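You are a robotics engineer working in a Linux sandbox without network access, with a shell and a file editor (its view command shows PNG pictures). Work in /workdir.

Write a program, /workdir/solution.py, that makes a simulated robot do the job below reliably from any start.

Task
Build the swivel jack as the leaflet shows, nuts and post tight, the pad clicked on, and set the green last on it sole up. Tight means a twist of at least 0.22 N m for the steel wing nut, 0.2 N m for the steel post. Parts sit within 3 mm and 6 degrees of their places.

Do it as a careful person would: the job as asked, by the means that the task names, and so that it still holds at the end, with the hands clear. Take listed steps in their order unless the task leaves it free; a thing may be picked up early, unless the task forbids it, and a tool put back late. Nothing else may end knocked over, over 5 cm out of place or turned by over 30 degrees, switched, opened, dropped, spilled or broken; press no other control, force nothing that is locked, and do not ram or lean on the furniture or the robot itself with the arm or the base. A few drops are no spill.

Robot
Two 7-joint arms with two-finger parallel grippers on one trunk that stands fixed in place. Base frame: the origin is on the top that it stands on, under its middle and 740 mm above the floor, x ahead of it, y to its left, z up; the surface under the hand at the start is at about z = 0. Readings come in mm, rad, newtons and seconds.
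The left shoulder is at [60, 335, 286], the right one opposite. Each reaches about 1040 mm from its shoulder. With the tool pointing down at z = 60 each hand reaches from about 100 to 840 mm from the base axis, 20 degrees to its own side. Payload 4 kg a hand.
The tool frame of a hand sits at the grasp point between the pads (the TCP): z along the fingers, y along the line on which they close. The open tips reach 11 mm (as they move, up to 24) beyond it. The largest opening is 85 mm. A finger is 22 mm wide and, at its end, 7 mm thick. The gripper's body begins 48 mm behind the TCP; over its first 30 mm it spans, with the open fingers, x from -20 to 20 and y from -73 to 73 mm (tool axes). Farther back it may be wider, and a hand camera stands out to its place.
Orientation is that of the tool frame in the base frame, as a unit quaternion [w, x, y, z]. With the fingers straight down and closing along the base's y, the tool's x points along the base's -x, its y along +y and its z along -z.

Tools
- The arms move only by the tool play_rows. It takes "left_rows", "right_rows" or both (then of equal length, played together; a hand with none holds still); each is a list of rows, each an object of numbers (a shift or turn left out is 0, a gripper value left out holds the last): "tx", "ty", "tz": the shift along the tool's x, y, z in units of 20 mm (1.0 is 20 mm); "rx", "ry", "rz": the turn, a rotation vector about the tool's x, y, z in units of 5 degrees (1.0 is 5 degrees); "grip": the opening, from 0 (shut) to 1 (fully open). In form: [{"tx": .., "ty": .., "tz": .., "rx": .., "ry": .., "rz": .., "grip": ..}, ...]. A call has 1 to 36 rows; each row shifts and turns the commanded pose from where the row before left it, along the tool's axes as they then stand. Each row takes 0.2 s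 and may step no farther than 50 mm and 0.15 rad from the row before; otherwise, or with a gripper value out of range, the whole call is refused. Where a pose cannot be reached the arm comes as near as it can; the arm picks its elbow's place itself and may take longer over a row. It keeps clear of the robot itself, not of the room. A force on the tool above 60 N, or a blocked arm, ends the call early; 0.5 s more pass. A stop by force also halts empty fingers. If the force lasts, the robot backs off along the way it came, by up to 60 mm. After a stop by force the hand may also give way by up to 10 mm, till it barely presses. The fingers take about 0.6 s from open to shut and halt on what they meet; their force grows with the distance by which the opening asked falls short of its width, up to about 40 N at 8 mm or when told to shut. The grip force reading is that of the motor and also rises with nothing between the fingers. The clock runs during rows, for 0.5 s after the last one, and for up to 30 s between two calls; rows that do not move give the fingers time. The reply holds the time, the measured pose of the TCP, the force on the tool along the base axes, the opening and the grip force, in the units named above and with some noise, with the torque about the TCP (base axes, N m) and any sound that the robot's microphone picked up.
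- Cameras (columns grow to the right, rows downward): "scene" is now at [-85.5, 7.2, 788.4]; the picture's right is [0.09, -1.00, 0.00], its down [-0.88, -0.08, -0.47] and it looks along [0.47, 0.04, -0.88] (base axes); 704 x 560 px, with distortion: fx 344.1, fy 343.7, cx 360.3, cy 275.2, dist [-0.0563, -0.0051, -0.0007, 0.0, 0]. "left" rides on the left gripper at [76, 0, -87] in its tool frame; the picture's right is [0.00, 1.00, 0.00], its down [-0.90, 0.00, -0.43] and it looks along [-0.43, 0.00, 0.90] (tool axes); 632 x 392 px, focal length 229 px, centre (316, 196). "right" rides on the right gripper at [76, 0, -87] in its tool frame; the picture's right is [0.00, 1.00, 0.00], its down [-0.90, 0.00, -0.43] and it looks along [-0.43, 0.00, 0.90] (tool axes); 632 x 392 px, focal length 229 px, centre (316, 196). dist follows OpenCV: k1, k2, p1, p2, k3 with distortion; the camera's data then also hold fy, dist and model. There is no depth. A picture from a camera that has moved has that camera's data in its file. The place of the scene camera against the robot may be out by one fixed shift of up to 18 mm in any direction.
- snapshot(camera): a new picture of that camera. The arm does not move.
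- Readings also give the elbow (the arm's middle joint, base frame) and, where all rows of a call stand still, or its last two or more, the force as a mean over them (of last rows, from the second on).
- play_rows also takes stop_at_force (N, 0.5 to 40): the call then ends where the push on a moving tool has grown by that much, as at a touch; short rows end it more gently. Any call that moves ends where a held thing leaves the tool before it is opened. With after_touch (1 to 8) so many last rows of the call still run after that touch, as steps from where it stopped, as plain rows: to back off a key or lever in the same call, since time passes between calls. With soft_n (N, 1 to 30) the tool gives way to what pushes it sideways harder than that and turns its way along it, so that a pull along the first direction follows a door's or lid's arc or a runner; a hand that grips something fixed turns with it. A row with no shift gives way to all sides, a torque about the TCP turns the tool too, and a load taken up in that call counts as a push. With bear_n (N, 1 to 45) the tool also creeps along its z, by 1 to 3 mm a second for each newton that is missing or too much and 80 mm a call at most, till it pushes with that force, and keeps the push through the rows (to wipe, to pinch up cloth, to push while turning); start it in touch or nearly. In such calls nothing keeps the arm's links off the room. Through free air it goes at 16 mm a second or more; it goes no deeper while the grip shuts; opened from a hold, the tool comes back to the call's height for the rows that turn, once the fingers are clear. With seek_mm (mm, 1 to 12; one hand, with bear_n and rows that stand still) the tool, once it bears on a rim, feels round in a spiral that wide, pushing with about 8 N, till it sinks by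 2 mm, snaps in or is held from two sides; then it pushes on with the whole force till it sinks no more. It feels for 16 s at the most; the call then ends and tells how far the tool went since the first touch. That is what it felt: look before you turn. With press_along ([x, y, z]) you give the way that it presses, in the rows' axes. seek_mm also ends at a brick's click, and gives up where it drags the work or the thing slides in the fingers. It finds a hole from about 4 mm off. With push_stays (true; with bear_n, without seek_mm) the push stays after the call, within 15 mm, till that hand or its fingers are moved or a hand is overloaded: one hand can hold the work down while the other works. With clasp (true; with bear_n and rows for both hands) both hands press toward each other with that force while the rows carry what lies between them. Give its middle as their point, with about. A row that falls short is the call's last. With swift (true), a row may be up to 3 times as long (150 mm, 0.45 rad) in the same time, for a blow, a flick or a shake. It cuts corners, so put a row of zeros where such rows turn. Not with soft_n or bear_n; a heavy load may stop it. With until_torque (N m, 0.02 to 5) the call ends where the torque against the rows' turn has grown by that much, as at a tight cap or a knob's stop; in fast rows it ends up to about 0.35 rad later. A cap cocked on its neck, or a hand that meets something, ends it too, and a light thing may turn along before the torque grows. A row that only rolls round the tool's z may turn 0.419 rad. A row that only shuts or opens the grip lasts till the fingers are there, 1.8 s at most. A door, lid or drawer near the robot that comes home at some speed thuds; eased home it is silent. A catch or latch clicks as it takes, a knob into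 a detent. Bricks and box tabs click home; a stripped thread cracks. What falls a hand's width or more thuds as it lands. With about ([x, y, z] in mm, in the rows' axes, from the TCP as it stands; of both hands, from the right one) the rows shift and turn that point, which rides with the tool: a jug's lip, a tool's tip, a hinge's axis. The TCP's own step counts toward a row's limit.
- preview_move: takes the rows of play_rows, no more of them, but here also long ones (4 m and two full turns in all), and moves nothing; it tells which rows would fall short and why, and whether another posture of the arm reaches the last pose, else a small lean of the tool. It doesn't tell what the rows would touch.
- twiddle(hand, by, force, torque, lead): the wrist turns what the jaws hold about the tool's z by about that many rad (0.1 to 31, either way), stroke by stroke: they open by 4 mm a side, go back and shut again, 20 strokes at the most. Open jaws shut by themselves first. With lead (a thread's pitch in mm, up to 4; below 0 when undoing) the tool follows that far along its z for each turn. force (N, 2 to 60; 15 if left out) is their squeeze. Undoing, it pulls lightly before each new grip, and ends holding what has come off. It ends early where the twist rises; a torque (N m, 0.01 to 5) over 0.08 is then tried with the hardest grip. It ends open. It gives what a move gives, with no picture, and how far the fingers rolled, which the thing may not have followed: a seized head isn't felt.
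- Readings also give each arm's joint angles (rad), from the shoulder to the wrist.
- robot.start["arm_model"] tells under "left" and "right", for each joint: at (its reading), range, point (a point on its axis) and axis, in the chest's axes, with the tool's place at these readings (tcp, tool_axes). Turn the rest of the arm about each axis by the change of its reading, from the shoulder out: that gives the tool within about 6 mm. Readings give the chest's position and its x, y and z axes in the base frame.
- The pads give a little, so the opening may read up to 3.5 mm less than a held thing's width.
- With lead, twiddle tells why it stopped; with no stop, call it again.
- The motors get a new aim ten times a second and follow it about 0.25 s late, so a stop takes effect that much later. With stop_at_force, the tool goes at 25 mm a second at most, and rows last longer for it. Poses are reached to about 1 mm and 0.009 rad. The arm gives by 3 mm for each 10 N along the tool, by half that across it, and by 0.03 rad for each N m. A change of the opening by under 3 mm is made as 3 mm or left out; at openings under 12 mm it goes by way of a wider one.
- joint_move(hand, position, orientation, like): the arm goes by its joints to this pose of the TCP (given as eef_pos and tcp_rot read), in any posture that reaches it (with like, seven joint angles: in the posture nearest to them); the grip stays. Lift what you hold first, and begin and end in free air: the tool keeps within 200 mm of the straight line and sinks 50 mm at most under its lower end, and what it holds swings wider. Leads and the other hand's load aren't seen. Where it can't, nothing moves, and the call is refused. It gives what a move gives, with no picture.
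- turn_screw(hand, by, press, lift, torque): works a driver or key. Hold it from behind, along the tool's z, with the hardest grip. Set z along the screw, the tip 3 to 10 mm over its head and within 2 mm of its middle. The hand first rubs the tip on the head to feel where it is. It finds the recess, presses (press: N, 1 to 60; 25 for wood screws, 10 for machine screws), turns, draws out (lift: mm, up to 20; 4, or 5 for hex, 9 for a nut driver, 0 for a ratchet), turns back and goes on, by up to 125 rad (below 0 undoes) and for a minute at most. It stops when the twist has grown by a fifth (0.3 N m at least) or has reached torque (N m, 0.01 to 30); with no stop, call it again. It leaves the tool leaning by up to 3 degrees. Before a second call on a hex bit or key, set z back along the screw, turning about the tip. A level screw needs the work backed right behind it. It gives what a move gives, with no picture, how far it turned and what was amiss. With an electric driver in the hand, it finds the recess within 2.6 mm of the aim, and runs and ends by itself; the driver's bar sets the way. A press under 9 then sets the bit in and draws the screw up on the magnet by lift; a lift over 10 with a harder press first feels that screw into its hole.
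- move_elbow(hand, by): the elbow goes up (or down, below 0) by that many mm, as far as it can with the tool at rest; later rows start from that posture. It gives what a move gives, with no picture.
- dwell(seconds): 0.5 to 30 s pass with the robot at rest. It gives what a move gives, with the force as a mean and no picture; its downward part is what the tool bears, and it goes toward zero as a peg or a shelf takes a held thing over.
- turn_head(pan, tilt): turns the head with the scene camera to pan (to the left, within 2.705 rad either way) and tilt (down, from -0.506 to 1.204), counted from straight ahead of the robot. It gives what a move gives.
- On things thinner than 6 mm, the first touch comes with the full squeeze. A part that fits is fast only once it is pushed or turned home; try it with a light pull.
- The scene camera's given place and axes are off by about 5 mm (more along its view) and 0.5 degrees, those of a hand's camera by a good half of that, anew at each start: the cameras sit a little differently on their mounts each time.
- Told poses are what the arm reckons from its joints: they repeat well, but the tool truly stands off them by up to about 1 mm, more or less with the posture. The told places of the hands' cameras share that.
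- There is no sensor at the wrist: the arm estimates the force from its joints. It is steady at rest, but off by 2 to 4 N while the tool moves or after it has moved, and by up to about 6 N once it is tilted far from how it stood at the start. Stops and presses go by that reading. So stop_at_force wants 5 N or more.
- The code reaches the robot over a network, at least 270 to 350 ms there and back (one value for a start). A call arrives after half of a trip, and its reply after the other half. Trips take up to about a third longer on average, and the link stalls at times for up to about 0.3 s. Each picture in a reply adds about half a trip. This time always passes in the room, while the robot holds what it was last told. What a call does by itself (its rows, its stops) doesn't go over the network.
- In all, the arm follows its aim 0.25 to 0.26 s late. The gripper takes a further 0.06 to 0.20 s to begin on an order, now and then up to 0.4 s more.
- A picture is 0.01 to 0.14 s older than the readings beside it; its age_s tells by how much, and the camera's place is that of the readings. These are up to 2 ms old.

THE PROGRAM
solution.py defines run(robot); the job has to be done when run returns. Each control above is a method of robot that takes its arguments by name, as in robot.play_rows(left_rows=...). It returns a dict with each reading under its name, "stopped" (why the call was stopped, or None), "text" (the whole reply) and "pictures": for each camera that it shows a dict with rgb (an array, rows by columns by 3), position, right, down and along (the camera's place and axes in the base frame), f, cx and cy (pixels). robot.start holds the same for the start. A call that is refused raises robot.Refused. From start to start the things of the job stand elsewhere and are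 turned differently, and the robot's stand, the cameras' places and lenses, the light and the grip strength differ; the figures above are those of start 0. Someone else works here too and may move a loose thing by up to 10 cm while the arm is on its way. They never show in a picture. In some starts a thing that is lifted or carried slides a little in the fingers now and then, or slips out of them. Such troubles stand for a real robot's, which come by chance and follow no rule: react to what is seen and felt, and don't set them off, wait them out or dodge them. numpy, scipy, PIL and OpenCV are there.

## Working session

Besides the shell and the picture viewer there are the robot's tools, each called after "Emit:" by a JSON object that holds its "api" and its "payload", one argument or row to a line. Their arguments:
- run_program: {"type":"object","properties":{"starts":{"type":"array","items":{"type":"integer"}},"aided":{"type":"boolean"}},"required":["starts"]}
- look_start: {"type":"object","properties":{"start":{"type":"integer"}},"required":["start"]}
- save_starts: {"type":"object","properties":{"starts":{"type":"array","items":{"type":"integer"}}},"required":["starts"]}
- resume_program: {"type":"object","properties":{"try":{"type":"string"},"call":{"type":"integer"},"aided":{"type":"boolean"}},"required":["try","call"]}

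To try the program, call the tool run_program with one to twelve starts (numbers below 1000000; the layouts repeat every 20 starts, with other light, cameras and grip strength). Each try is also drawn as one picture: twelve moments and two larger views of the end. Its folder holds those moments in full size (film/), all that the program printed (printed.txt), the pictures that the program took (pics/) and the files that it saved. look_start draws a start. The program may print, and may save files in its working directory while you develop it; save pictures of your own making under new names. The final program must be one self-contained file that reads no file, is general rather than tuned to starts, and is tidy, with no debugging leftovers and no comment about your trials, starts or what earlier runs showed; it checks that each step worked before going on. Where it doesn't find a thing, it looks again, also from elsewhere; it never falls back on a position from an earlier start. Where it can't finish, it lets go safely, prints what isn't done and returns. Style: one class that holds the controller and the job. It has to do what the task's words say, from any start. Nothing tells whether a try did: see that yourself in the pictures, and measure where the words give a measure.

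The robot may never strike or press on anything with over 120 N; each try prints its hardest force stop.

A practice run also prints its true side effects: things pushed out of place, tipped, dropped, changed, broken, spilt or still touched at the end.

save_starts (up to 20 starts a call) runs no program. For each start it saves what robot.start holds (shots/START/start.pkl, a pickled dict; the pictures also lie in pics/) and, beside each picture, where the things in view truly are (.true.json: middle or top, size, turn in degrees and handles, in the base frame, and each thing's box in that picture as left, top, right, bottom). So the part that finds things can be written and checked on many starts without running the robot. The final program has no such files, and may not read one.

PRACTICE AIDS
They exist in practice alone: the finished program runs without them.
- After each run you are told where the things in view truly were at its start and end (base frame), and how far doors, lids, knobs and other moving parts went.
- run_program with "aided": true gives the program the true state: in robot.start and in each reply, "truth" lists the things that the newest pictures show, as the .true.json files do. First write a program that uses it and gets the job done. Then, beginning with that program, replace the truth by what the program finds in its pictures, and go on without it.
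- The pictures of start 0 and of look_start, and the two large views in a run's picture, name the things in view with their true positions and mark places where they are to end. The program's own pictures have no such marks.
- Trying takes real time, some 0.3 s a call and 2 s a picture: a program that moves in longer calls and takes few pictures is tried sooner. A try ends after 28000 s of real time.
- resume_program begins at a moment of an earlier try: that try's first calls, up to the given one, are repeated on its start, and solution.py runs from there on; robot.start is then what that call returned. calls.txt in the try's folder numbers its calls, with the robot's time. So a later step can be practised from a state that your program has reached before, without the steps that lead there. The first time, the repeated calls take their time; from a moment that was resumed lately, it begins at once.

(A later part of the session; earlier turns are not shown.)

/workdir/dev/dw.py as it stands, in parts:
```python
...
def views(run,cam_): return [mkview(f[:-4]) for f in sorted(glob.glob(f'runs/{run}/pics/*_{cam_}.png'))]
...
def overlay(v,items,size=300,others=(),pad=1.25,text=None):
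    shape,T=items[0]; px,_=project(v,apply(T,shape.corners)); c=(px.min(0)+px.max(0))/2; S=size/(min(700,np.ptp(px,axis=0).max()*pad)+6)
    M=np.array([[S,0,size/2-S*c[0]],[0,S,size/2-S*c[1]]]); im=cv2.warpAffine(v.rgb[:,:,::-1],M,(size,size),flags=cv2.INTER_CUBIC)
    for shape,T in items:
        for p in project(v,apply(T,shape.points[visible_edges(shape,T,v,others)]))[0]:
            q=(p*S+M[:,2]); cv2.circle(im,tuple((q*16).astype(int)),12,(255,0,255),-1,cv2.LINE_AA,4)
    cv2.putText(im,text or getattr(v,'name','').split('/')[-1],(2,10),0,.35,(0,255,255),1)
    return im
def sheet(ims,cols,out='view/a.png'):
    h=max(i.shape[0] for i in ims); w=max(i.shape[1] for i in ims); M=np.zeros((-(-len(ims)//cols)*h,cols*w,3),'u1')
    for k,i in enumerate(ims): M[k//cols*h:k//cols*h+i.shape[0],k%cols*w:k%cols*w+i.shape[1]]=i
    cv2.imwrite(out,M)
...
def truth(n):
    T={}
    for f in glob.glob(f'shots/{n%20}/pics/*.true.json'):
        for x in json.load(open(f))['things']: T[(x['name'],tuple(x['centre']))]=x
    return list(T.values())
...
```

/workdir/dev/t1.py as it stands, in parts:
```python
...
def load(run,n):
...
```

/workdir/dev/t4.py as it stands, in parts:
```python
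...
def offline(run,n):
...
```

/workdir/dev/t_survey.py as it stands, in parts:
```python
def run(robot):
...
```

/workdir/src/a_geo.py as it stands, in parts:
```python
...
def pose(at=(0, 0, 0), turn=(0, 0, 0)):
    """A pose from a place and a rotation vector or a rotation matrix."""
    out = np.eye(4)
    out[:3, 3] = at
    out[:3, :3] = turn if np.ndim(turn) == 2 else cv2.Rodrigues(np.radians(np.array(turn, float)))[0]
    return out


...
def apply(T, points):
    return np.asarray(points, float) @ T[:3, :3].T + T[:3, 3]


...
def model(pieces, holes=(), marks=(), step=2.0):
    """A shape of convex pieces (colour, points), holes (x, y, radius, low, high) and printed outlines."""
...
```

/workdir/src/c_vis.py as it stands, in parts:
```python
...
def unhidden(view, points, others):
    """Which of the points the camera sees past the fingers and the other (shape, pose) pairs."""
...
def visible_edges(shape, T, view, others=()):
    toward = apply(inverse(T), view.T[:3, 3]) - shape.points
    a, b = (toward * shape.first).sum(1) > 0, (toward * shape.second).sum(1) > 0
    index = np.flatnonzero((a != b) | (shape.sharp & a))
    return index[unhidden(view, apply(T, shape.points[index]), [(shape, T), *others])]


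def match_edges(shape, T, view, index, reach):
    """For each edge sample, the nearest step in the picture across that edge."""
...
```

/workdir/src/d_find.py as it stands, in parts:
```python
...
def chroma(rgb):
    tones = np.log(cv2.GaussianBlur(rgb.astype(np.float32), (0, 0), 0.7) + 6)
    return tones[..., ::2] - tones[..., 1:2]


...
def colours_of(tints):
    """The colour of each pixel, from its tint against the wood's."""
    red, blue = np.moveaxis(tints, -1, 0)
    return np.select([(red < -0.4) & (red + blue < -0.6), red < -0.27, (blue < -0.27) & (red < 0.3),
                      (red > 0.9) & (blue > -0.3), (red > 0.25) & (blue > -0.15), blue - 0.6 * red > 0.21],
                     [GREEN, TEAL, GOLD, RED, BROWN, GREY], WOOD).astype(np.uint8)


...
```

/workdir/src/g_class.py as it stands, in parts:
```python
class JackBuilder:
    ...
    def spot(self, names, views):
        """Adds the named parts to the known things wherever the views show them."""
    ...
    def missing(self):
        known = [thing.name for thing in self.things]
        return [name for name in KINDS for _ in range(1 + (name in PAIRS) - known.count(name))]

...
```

```bash
cd /workdir; cat > dev/t5.py <<'EOF'
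__name__='x'
exec(open('/workdir/dev/t4.py').read())
import cProfile,pstats
J,V=offline('009',7)
cProfile.run('J.spot(J.missing(),V)','/tmp/p'); pstats.Stats('/tmp/p').sort_stats('cumtime').print_stats(22)
EOF
python3 dev/t5.py | cut -c1-150 | tail -28; cat > dev/carve2.py <<'EOF'
__name__='x'
exec(open('/workdir/dev/t4.py').read())
S=KINDS['last']; D=[]
m0=pickle.load(open('dev/m0.pkl','rb'))[0]
V0=views('007_start0','left')[1:]+views('005_start0','left')[1:]
for v in V0: v.T=v.told@m0; v.chroma=chroma(v.rgb); v.colours=colours_of(v.chroma-(.11,-.2))
sets=[(0,V0)]+[(n,offline('009',n)[1]) for n in (1,2,3,4,5,7,8,11)]
for n,V in sets:
    t=[t for t in truth(n) if t['name']=='green last'][0]; T=pose((*t['centre'][:2],12),(0,0,t['yaw']))
    V=[v for v in V if unhidden(v,apply(T,S.skin[::7]),()).mean()>.3]
    for v in V: v.tones=cv2.GaussianBlur(np.dstack([(v.colours==GREEN)*.4]*3).astype('f4'),(0,0),.9) if 0 else v.tones
    D.append((n,T,V)); print(n,len(V),end='; ')
for n,T,V in D:
    for v in V: v.__dict__.pop('chroma')
pickle.dump(D,open('/tmp/last.pkl','wb'))
sheet([overlay(v,[(S,T)],460,pad=1.05) for n,T,V in D for v in V[:1 if n else 9]][:16],4)
EOF
rm -f view/a.png; python3 dev/carve2.py
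```

```text
   Ordered by: cumulative time
   List reduced from 175 to 22 due to restriction <22>

   ncalls  tottime  percall  cumtime  percall filename:lineno(function)
        1    0.000    0.000   22.183   22.183 {built-in method builtins.exec}
        1    0.001    0.001   22.183   22.183 <string>:1(<module>)
        1    0.007    0.007   22.183   22.183 /workdir/src/g_class.py:244(spot)
      176    0.007    0.000   16.479    0.094 /workdir/src/g_class.py:197(measure)
      616    0.057    0.000   11.971    0.019 /workdir/src/c_vis.py:90(fit)
     9957    2.102    0.000   10.960    0.001 /workdir/src/c_vis.py:34(unhidden)
     7864    0.257    0.000   10.254    0.001 /workdir/src/c_vis.py:47(visible_edges)
    39417    3.102    0.000    4.981    0.000 /workdir/src/c_vis.py:24(hidden_by)
      389    0.007    0.000    4.224    0.011 /workdir/src/g_class.py:185(likeness)
      180    0.040    0.000    4.160    0.023 /workdir/src/g_class.py:227(guesses)
   935919    4.050    0.000    4.050    0.000 {method 'reduce' of 'numpy.ufunc' objects}
     3457    0.204    0.000    3.399    0.001 /workdir/src/d_find.py:39(colour_match)
     7864    1.024    0.000    2.369    0.000 /workdir/src/c_vis.py:54(match_edges)
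     3457    2.017    0.001    2.017    0.001 {matchTemplate}
      389    0.012    0.000    1.746    0.004 /workdir/src/c_vis.py:106(edge_support)
     1151    0.317    0.000    1.742    0.002 /workdir/src/d_find.py:65(evidence_of)
    16492    0.161    0.000    1.569    0.000 /workdir/src/d_find.py:31(paint)
     5488    0.025    0.000    1.477    0.000 /workdir/src/g_class.py:179(settled)
      161    0.005    0.000    1.372    0.009 /workdir/src/g_class.py:190(showing)
     5488    0.510    0.000    1.352    0.000 /workdir/src/g_class.py:170(floor_under)
   343204    1.218    0.000    1.277    0.000 /workdir/src/a_geo.py:42(apply)


0 19; 1 1; 2 3; 3 1; 4 4; 5 3; 7 4; 8 2; 11 3; 
```

View /workdir/view/a.png

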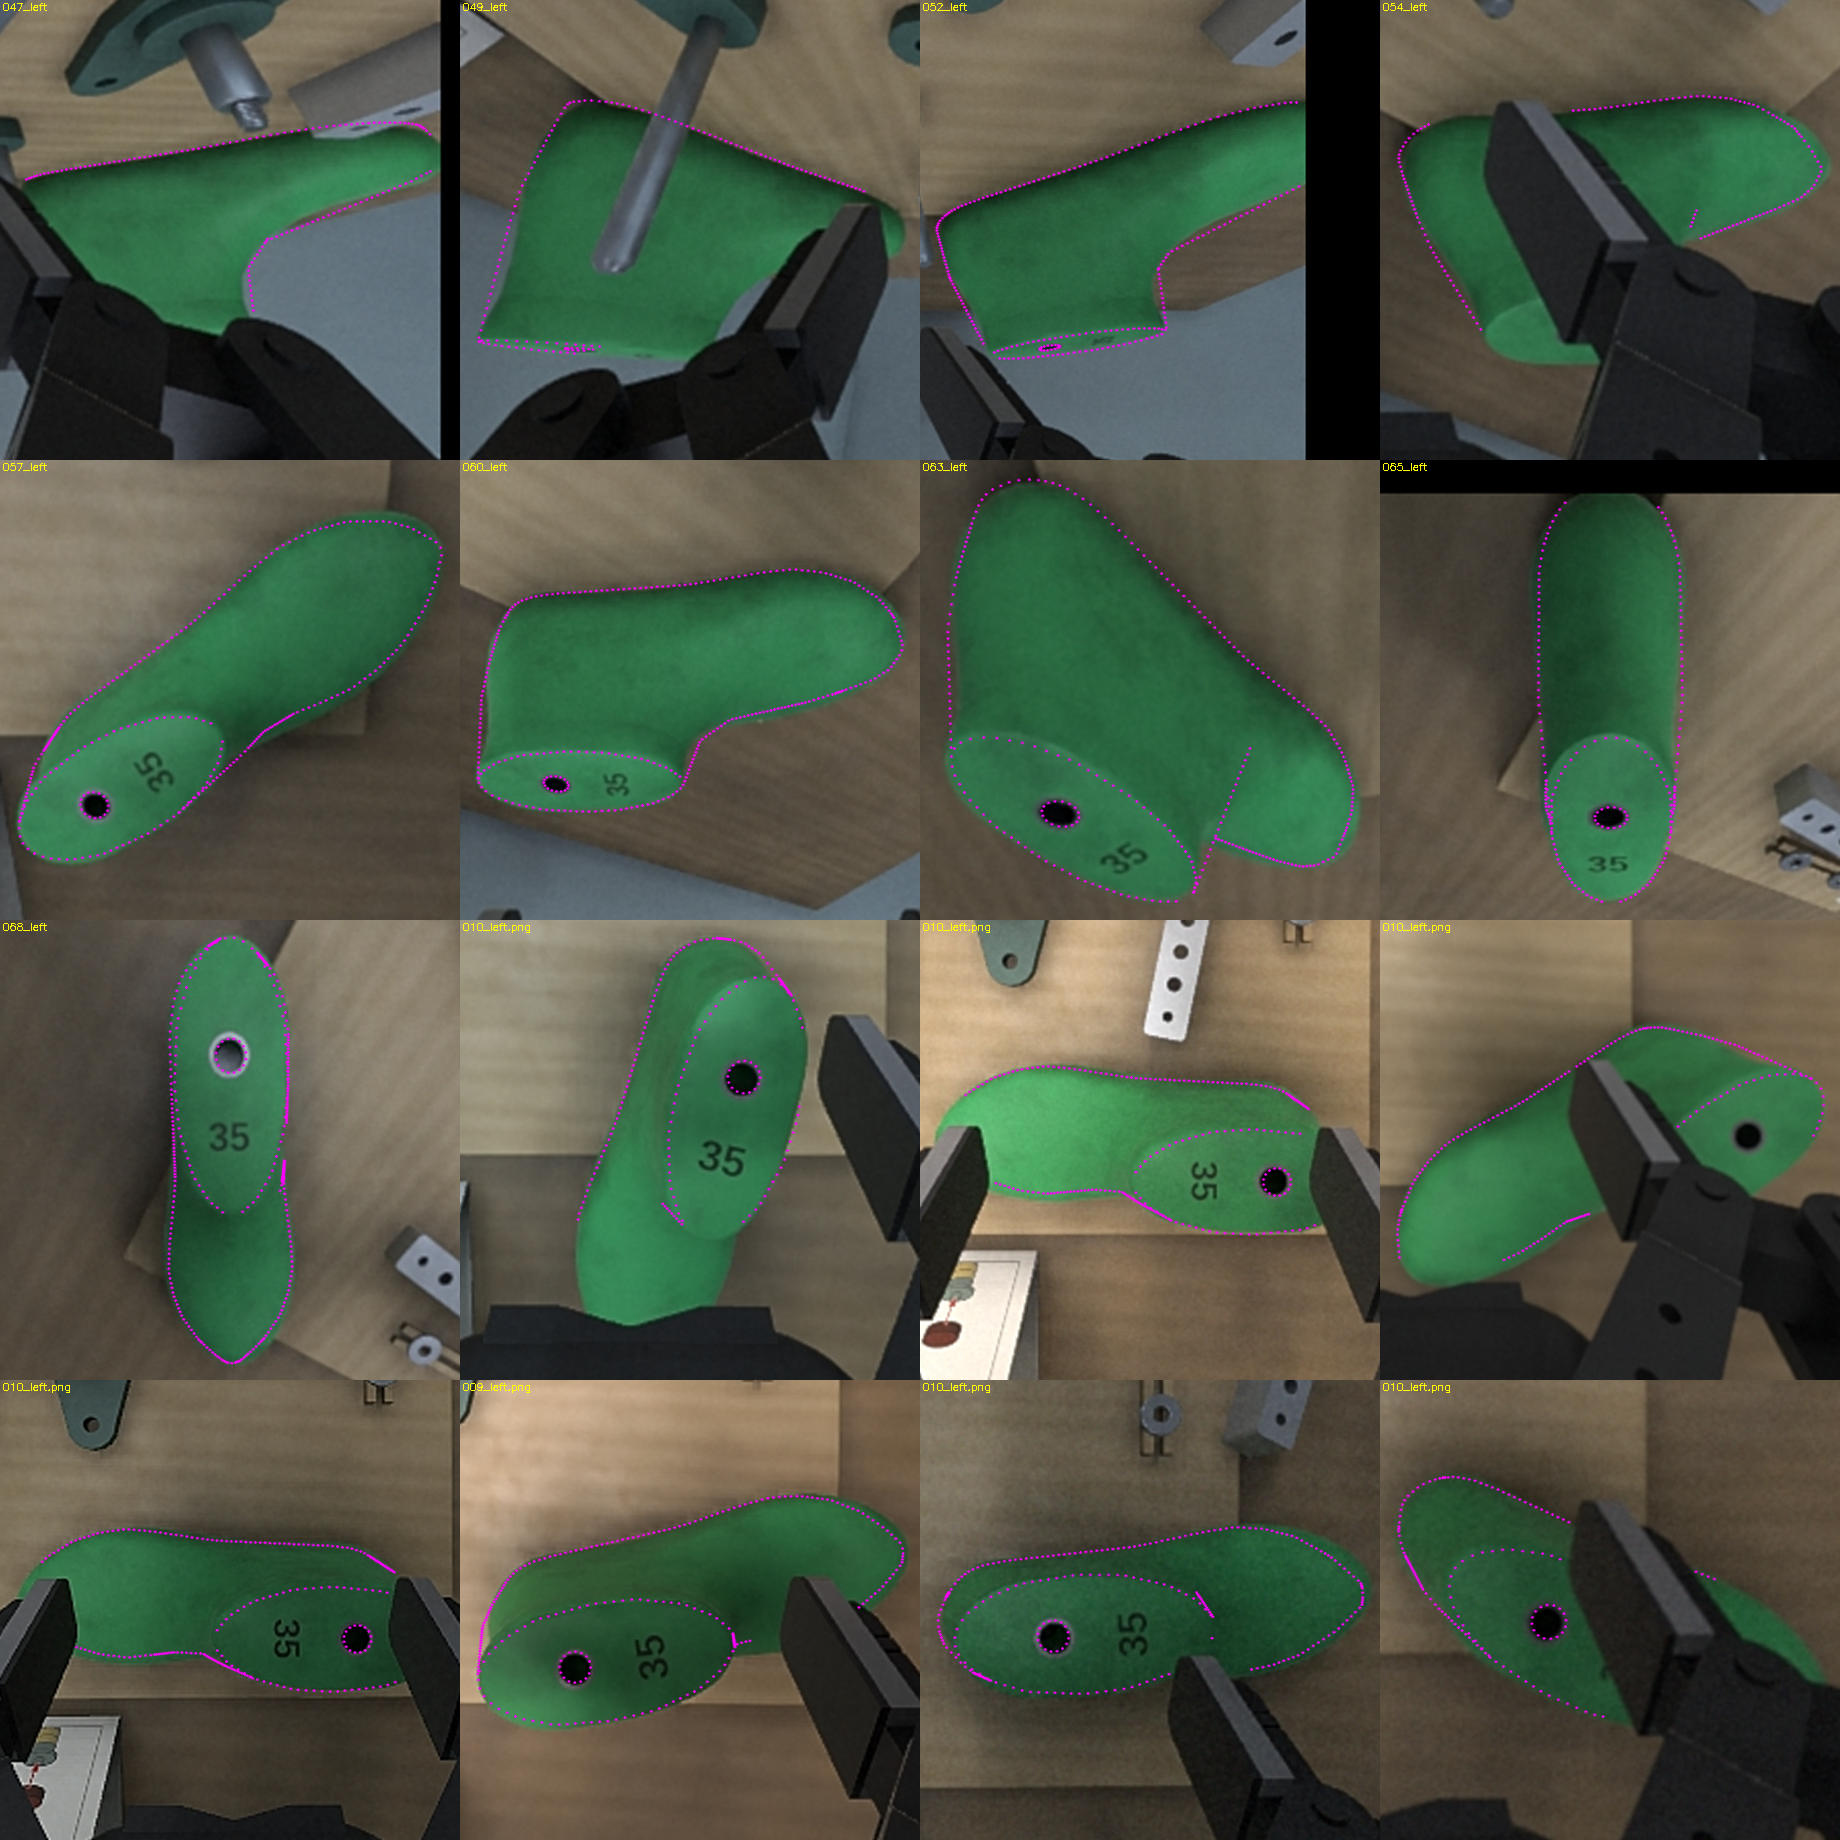

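```bash
cd /workdir; cat > dev/carve3.py <<'EOF'
exec(open('/workdir/dev/dw.py').read())
D=pickle.load(open('/tmp/last.pkl','rb'))
def build(H,F,hole=-65.5):
    def level(z,back,front,wide,full):
        a=np.arange(28)*np.pi/14; c,s=np.cos(a),np.sin(a); e=2/(2+full/10)
        return np.c_[(back+front)/2+(front-back)/2*np.sign(c)*abs(c)**e,wide*np.sign(s)*abs(s)**e,np.full(28,z)]
    def section(x,wide,low,high):
        return [(x,sg*wide*y,low+(high-low)*z) for y,z in((.86,0),(.97,.1),(1,.3),(.92,.55),(.72,.8),(.35,.97)) for sg in(-1,1)]
    L=[level(*h) for h in H]; S=[section(*f) for f in F]
    return model([(GREEN,np.vstack(p)) for p in (L[:-1],[L[-2]-[0,0,5],L[-1]],S[:3],S[2:5],S[4:])],[(hole,0,5.5,None,109)],step=3)
H=np.array([[0,-107,0,25,6],[12,-112,0,28.5,6],[38,-111,4,28,5],[65,-106,3,25,2],[90,-100.5,-7.5,21.5,0],[109,-100.5,-7.5,21.5,0]],float)
F=np.array([[-50,28,0,65],[-20,30.5,0,72],[0,33,0,70],[16,35.5,0,57],[32,38,0,48],[48,40,0,42],[64,39,0,37],[80,34.5,0,33],[95,26,0,29],[105,17,1,25],[111.5,6,5,19]],float)
def val(H,F,refit=False):
    s=build(H,F); got=tot=0
    for k,(n,T,V) in enumerate(D):
        if refit and len(V)>2: T=fit(s,T,V,(.3,.3,.01,.01,.01,.3),(3,2)); D[k]=(n,T,V)
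        for v in V:
            i=visible_edges(s,T,v)
            if len(i): m=match_edges(s,T,v,i,3); w=m.length*m.strength; got+=(w*np.exp(-.5*(m.miss/1.)**2)).sum(); tot+=m.length.sum()
    return got/tot
D=[(n,T,V[:14]) for n,T,V in D]
best=val(H,F,True); print(best)
for st in (1.5,1,.5):
    for A,idx in ((H,[(i,j) for i in range(6) for j in (1,2,3,4) if not(i>3 and j==4)]),(F,[(i,j) for i in range(11) for j in(1,2,3) if j!=2 or i>6])):
        for ij in idx:
            for sg in(1,-1):
                n=0
                while n<3:
                    A[ij]+=sg*st; v=val(H,F) if A[ij]>=0 or ij[1] in(1,2) and A is H else -1
                    if v<=best: A[ij]-=sg*st; break
                    best=v;n+=1
                if n: break
    best=val(H,F,True); print(best,flush=True)
print(H.tolist(),F.tolist()); S=build(H,F)
sheet([overlay(v,[(S,T)],400,pad=1.05) for n,T,V in D for v in (V[:1] if n else V[2:9])][:12],4)
EOF
rm -f view/a.png; time python3 dev/carve3.py
```

```text
0.3069645474384259
0.35538800542587073
0.3594308375578297
0.3614261567730306
[[0.0, -106.0, 1.5, 28.0, 11.5], [12.0, -112.0, -4.0, 30.0, 8.0], [38.0, -111.0, 5.5, 28.0, 5.0], [65.0, -105.0, 3.0, 25.0, 2.0], [90.0, -100.0, -7.5, 21.5, 0.0], [109.0, -102.0, -7.5, 21.5, 0.0]] [[-50.0, 28.0, 0.0, 65.0], [-20.0, 33.0, 0.0, 72.0], [0.0, 35.5, 0.0, 71.5], [16.0, 35.5, 0.0, 57.0], [32.0, 40.5, 0.0, 45.5], [48.0, 40.0, 0.0, 42.0], [64.0, 39.0, 0.0, 38.0], [80.0, 34.5, 0.5, 34.0], [95.0, 25.5, 7.5, 30.5], [105.0, 17.5, 5.0, 27.0], [111.5, 3.5, 6.5, 19.0]]
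real	0m28.224s
user	0m54.386s
sys	0m0.092s
```

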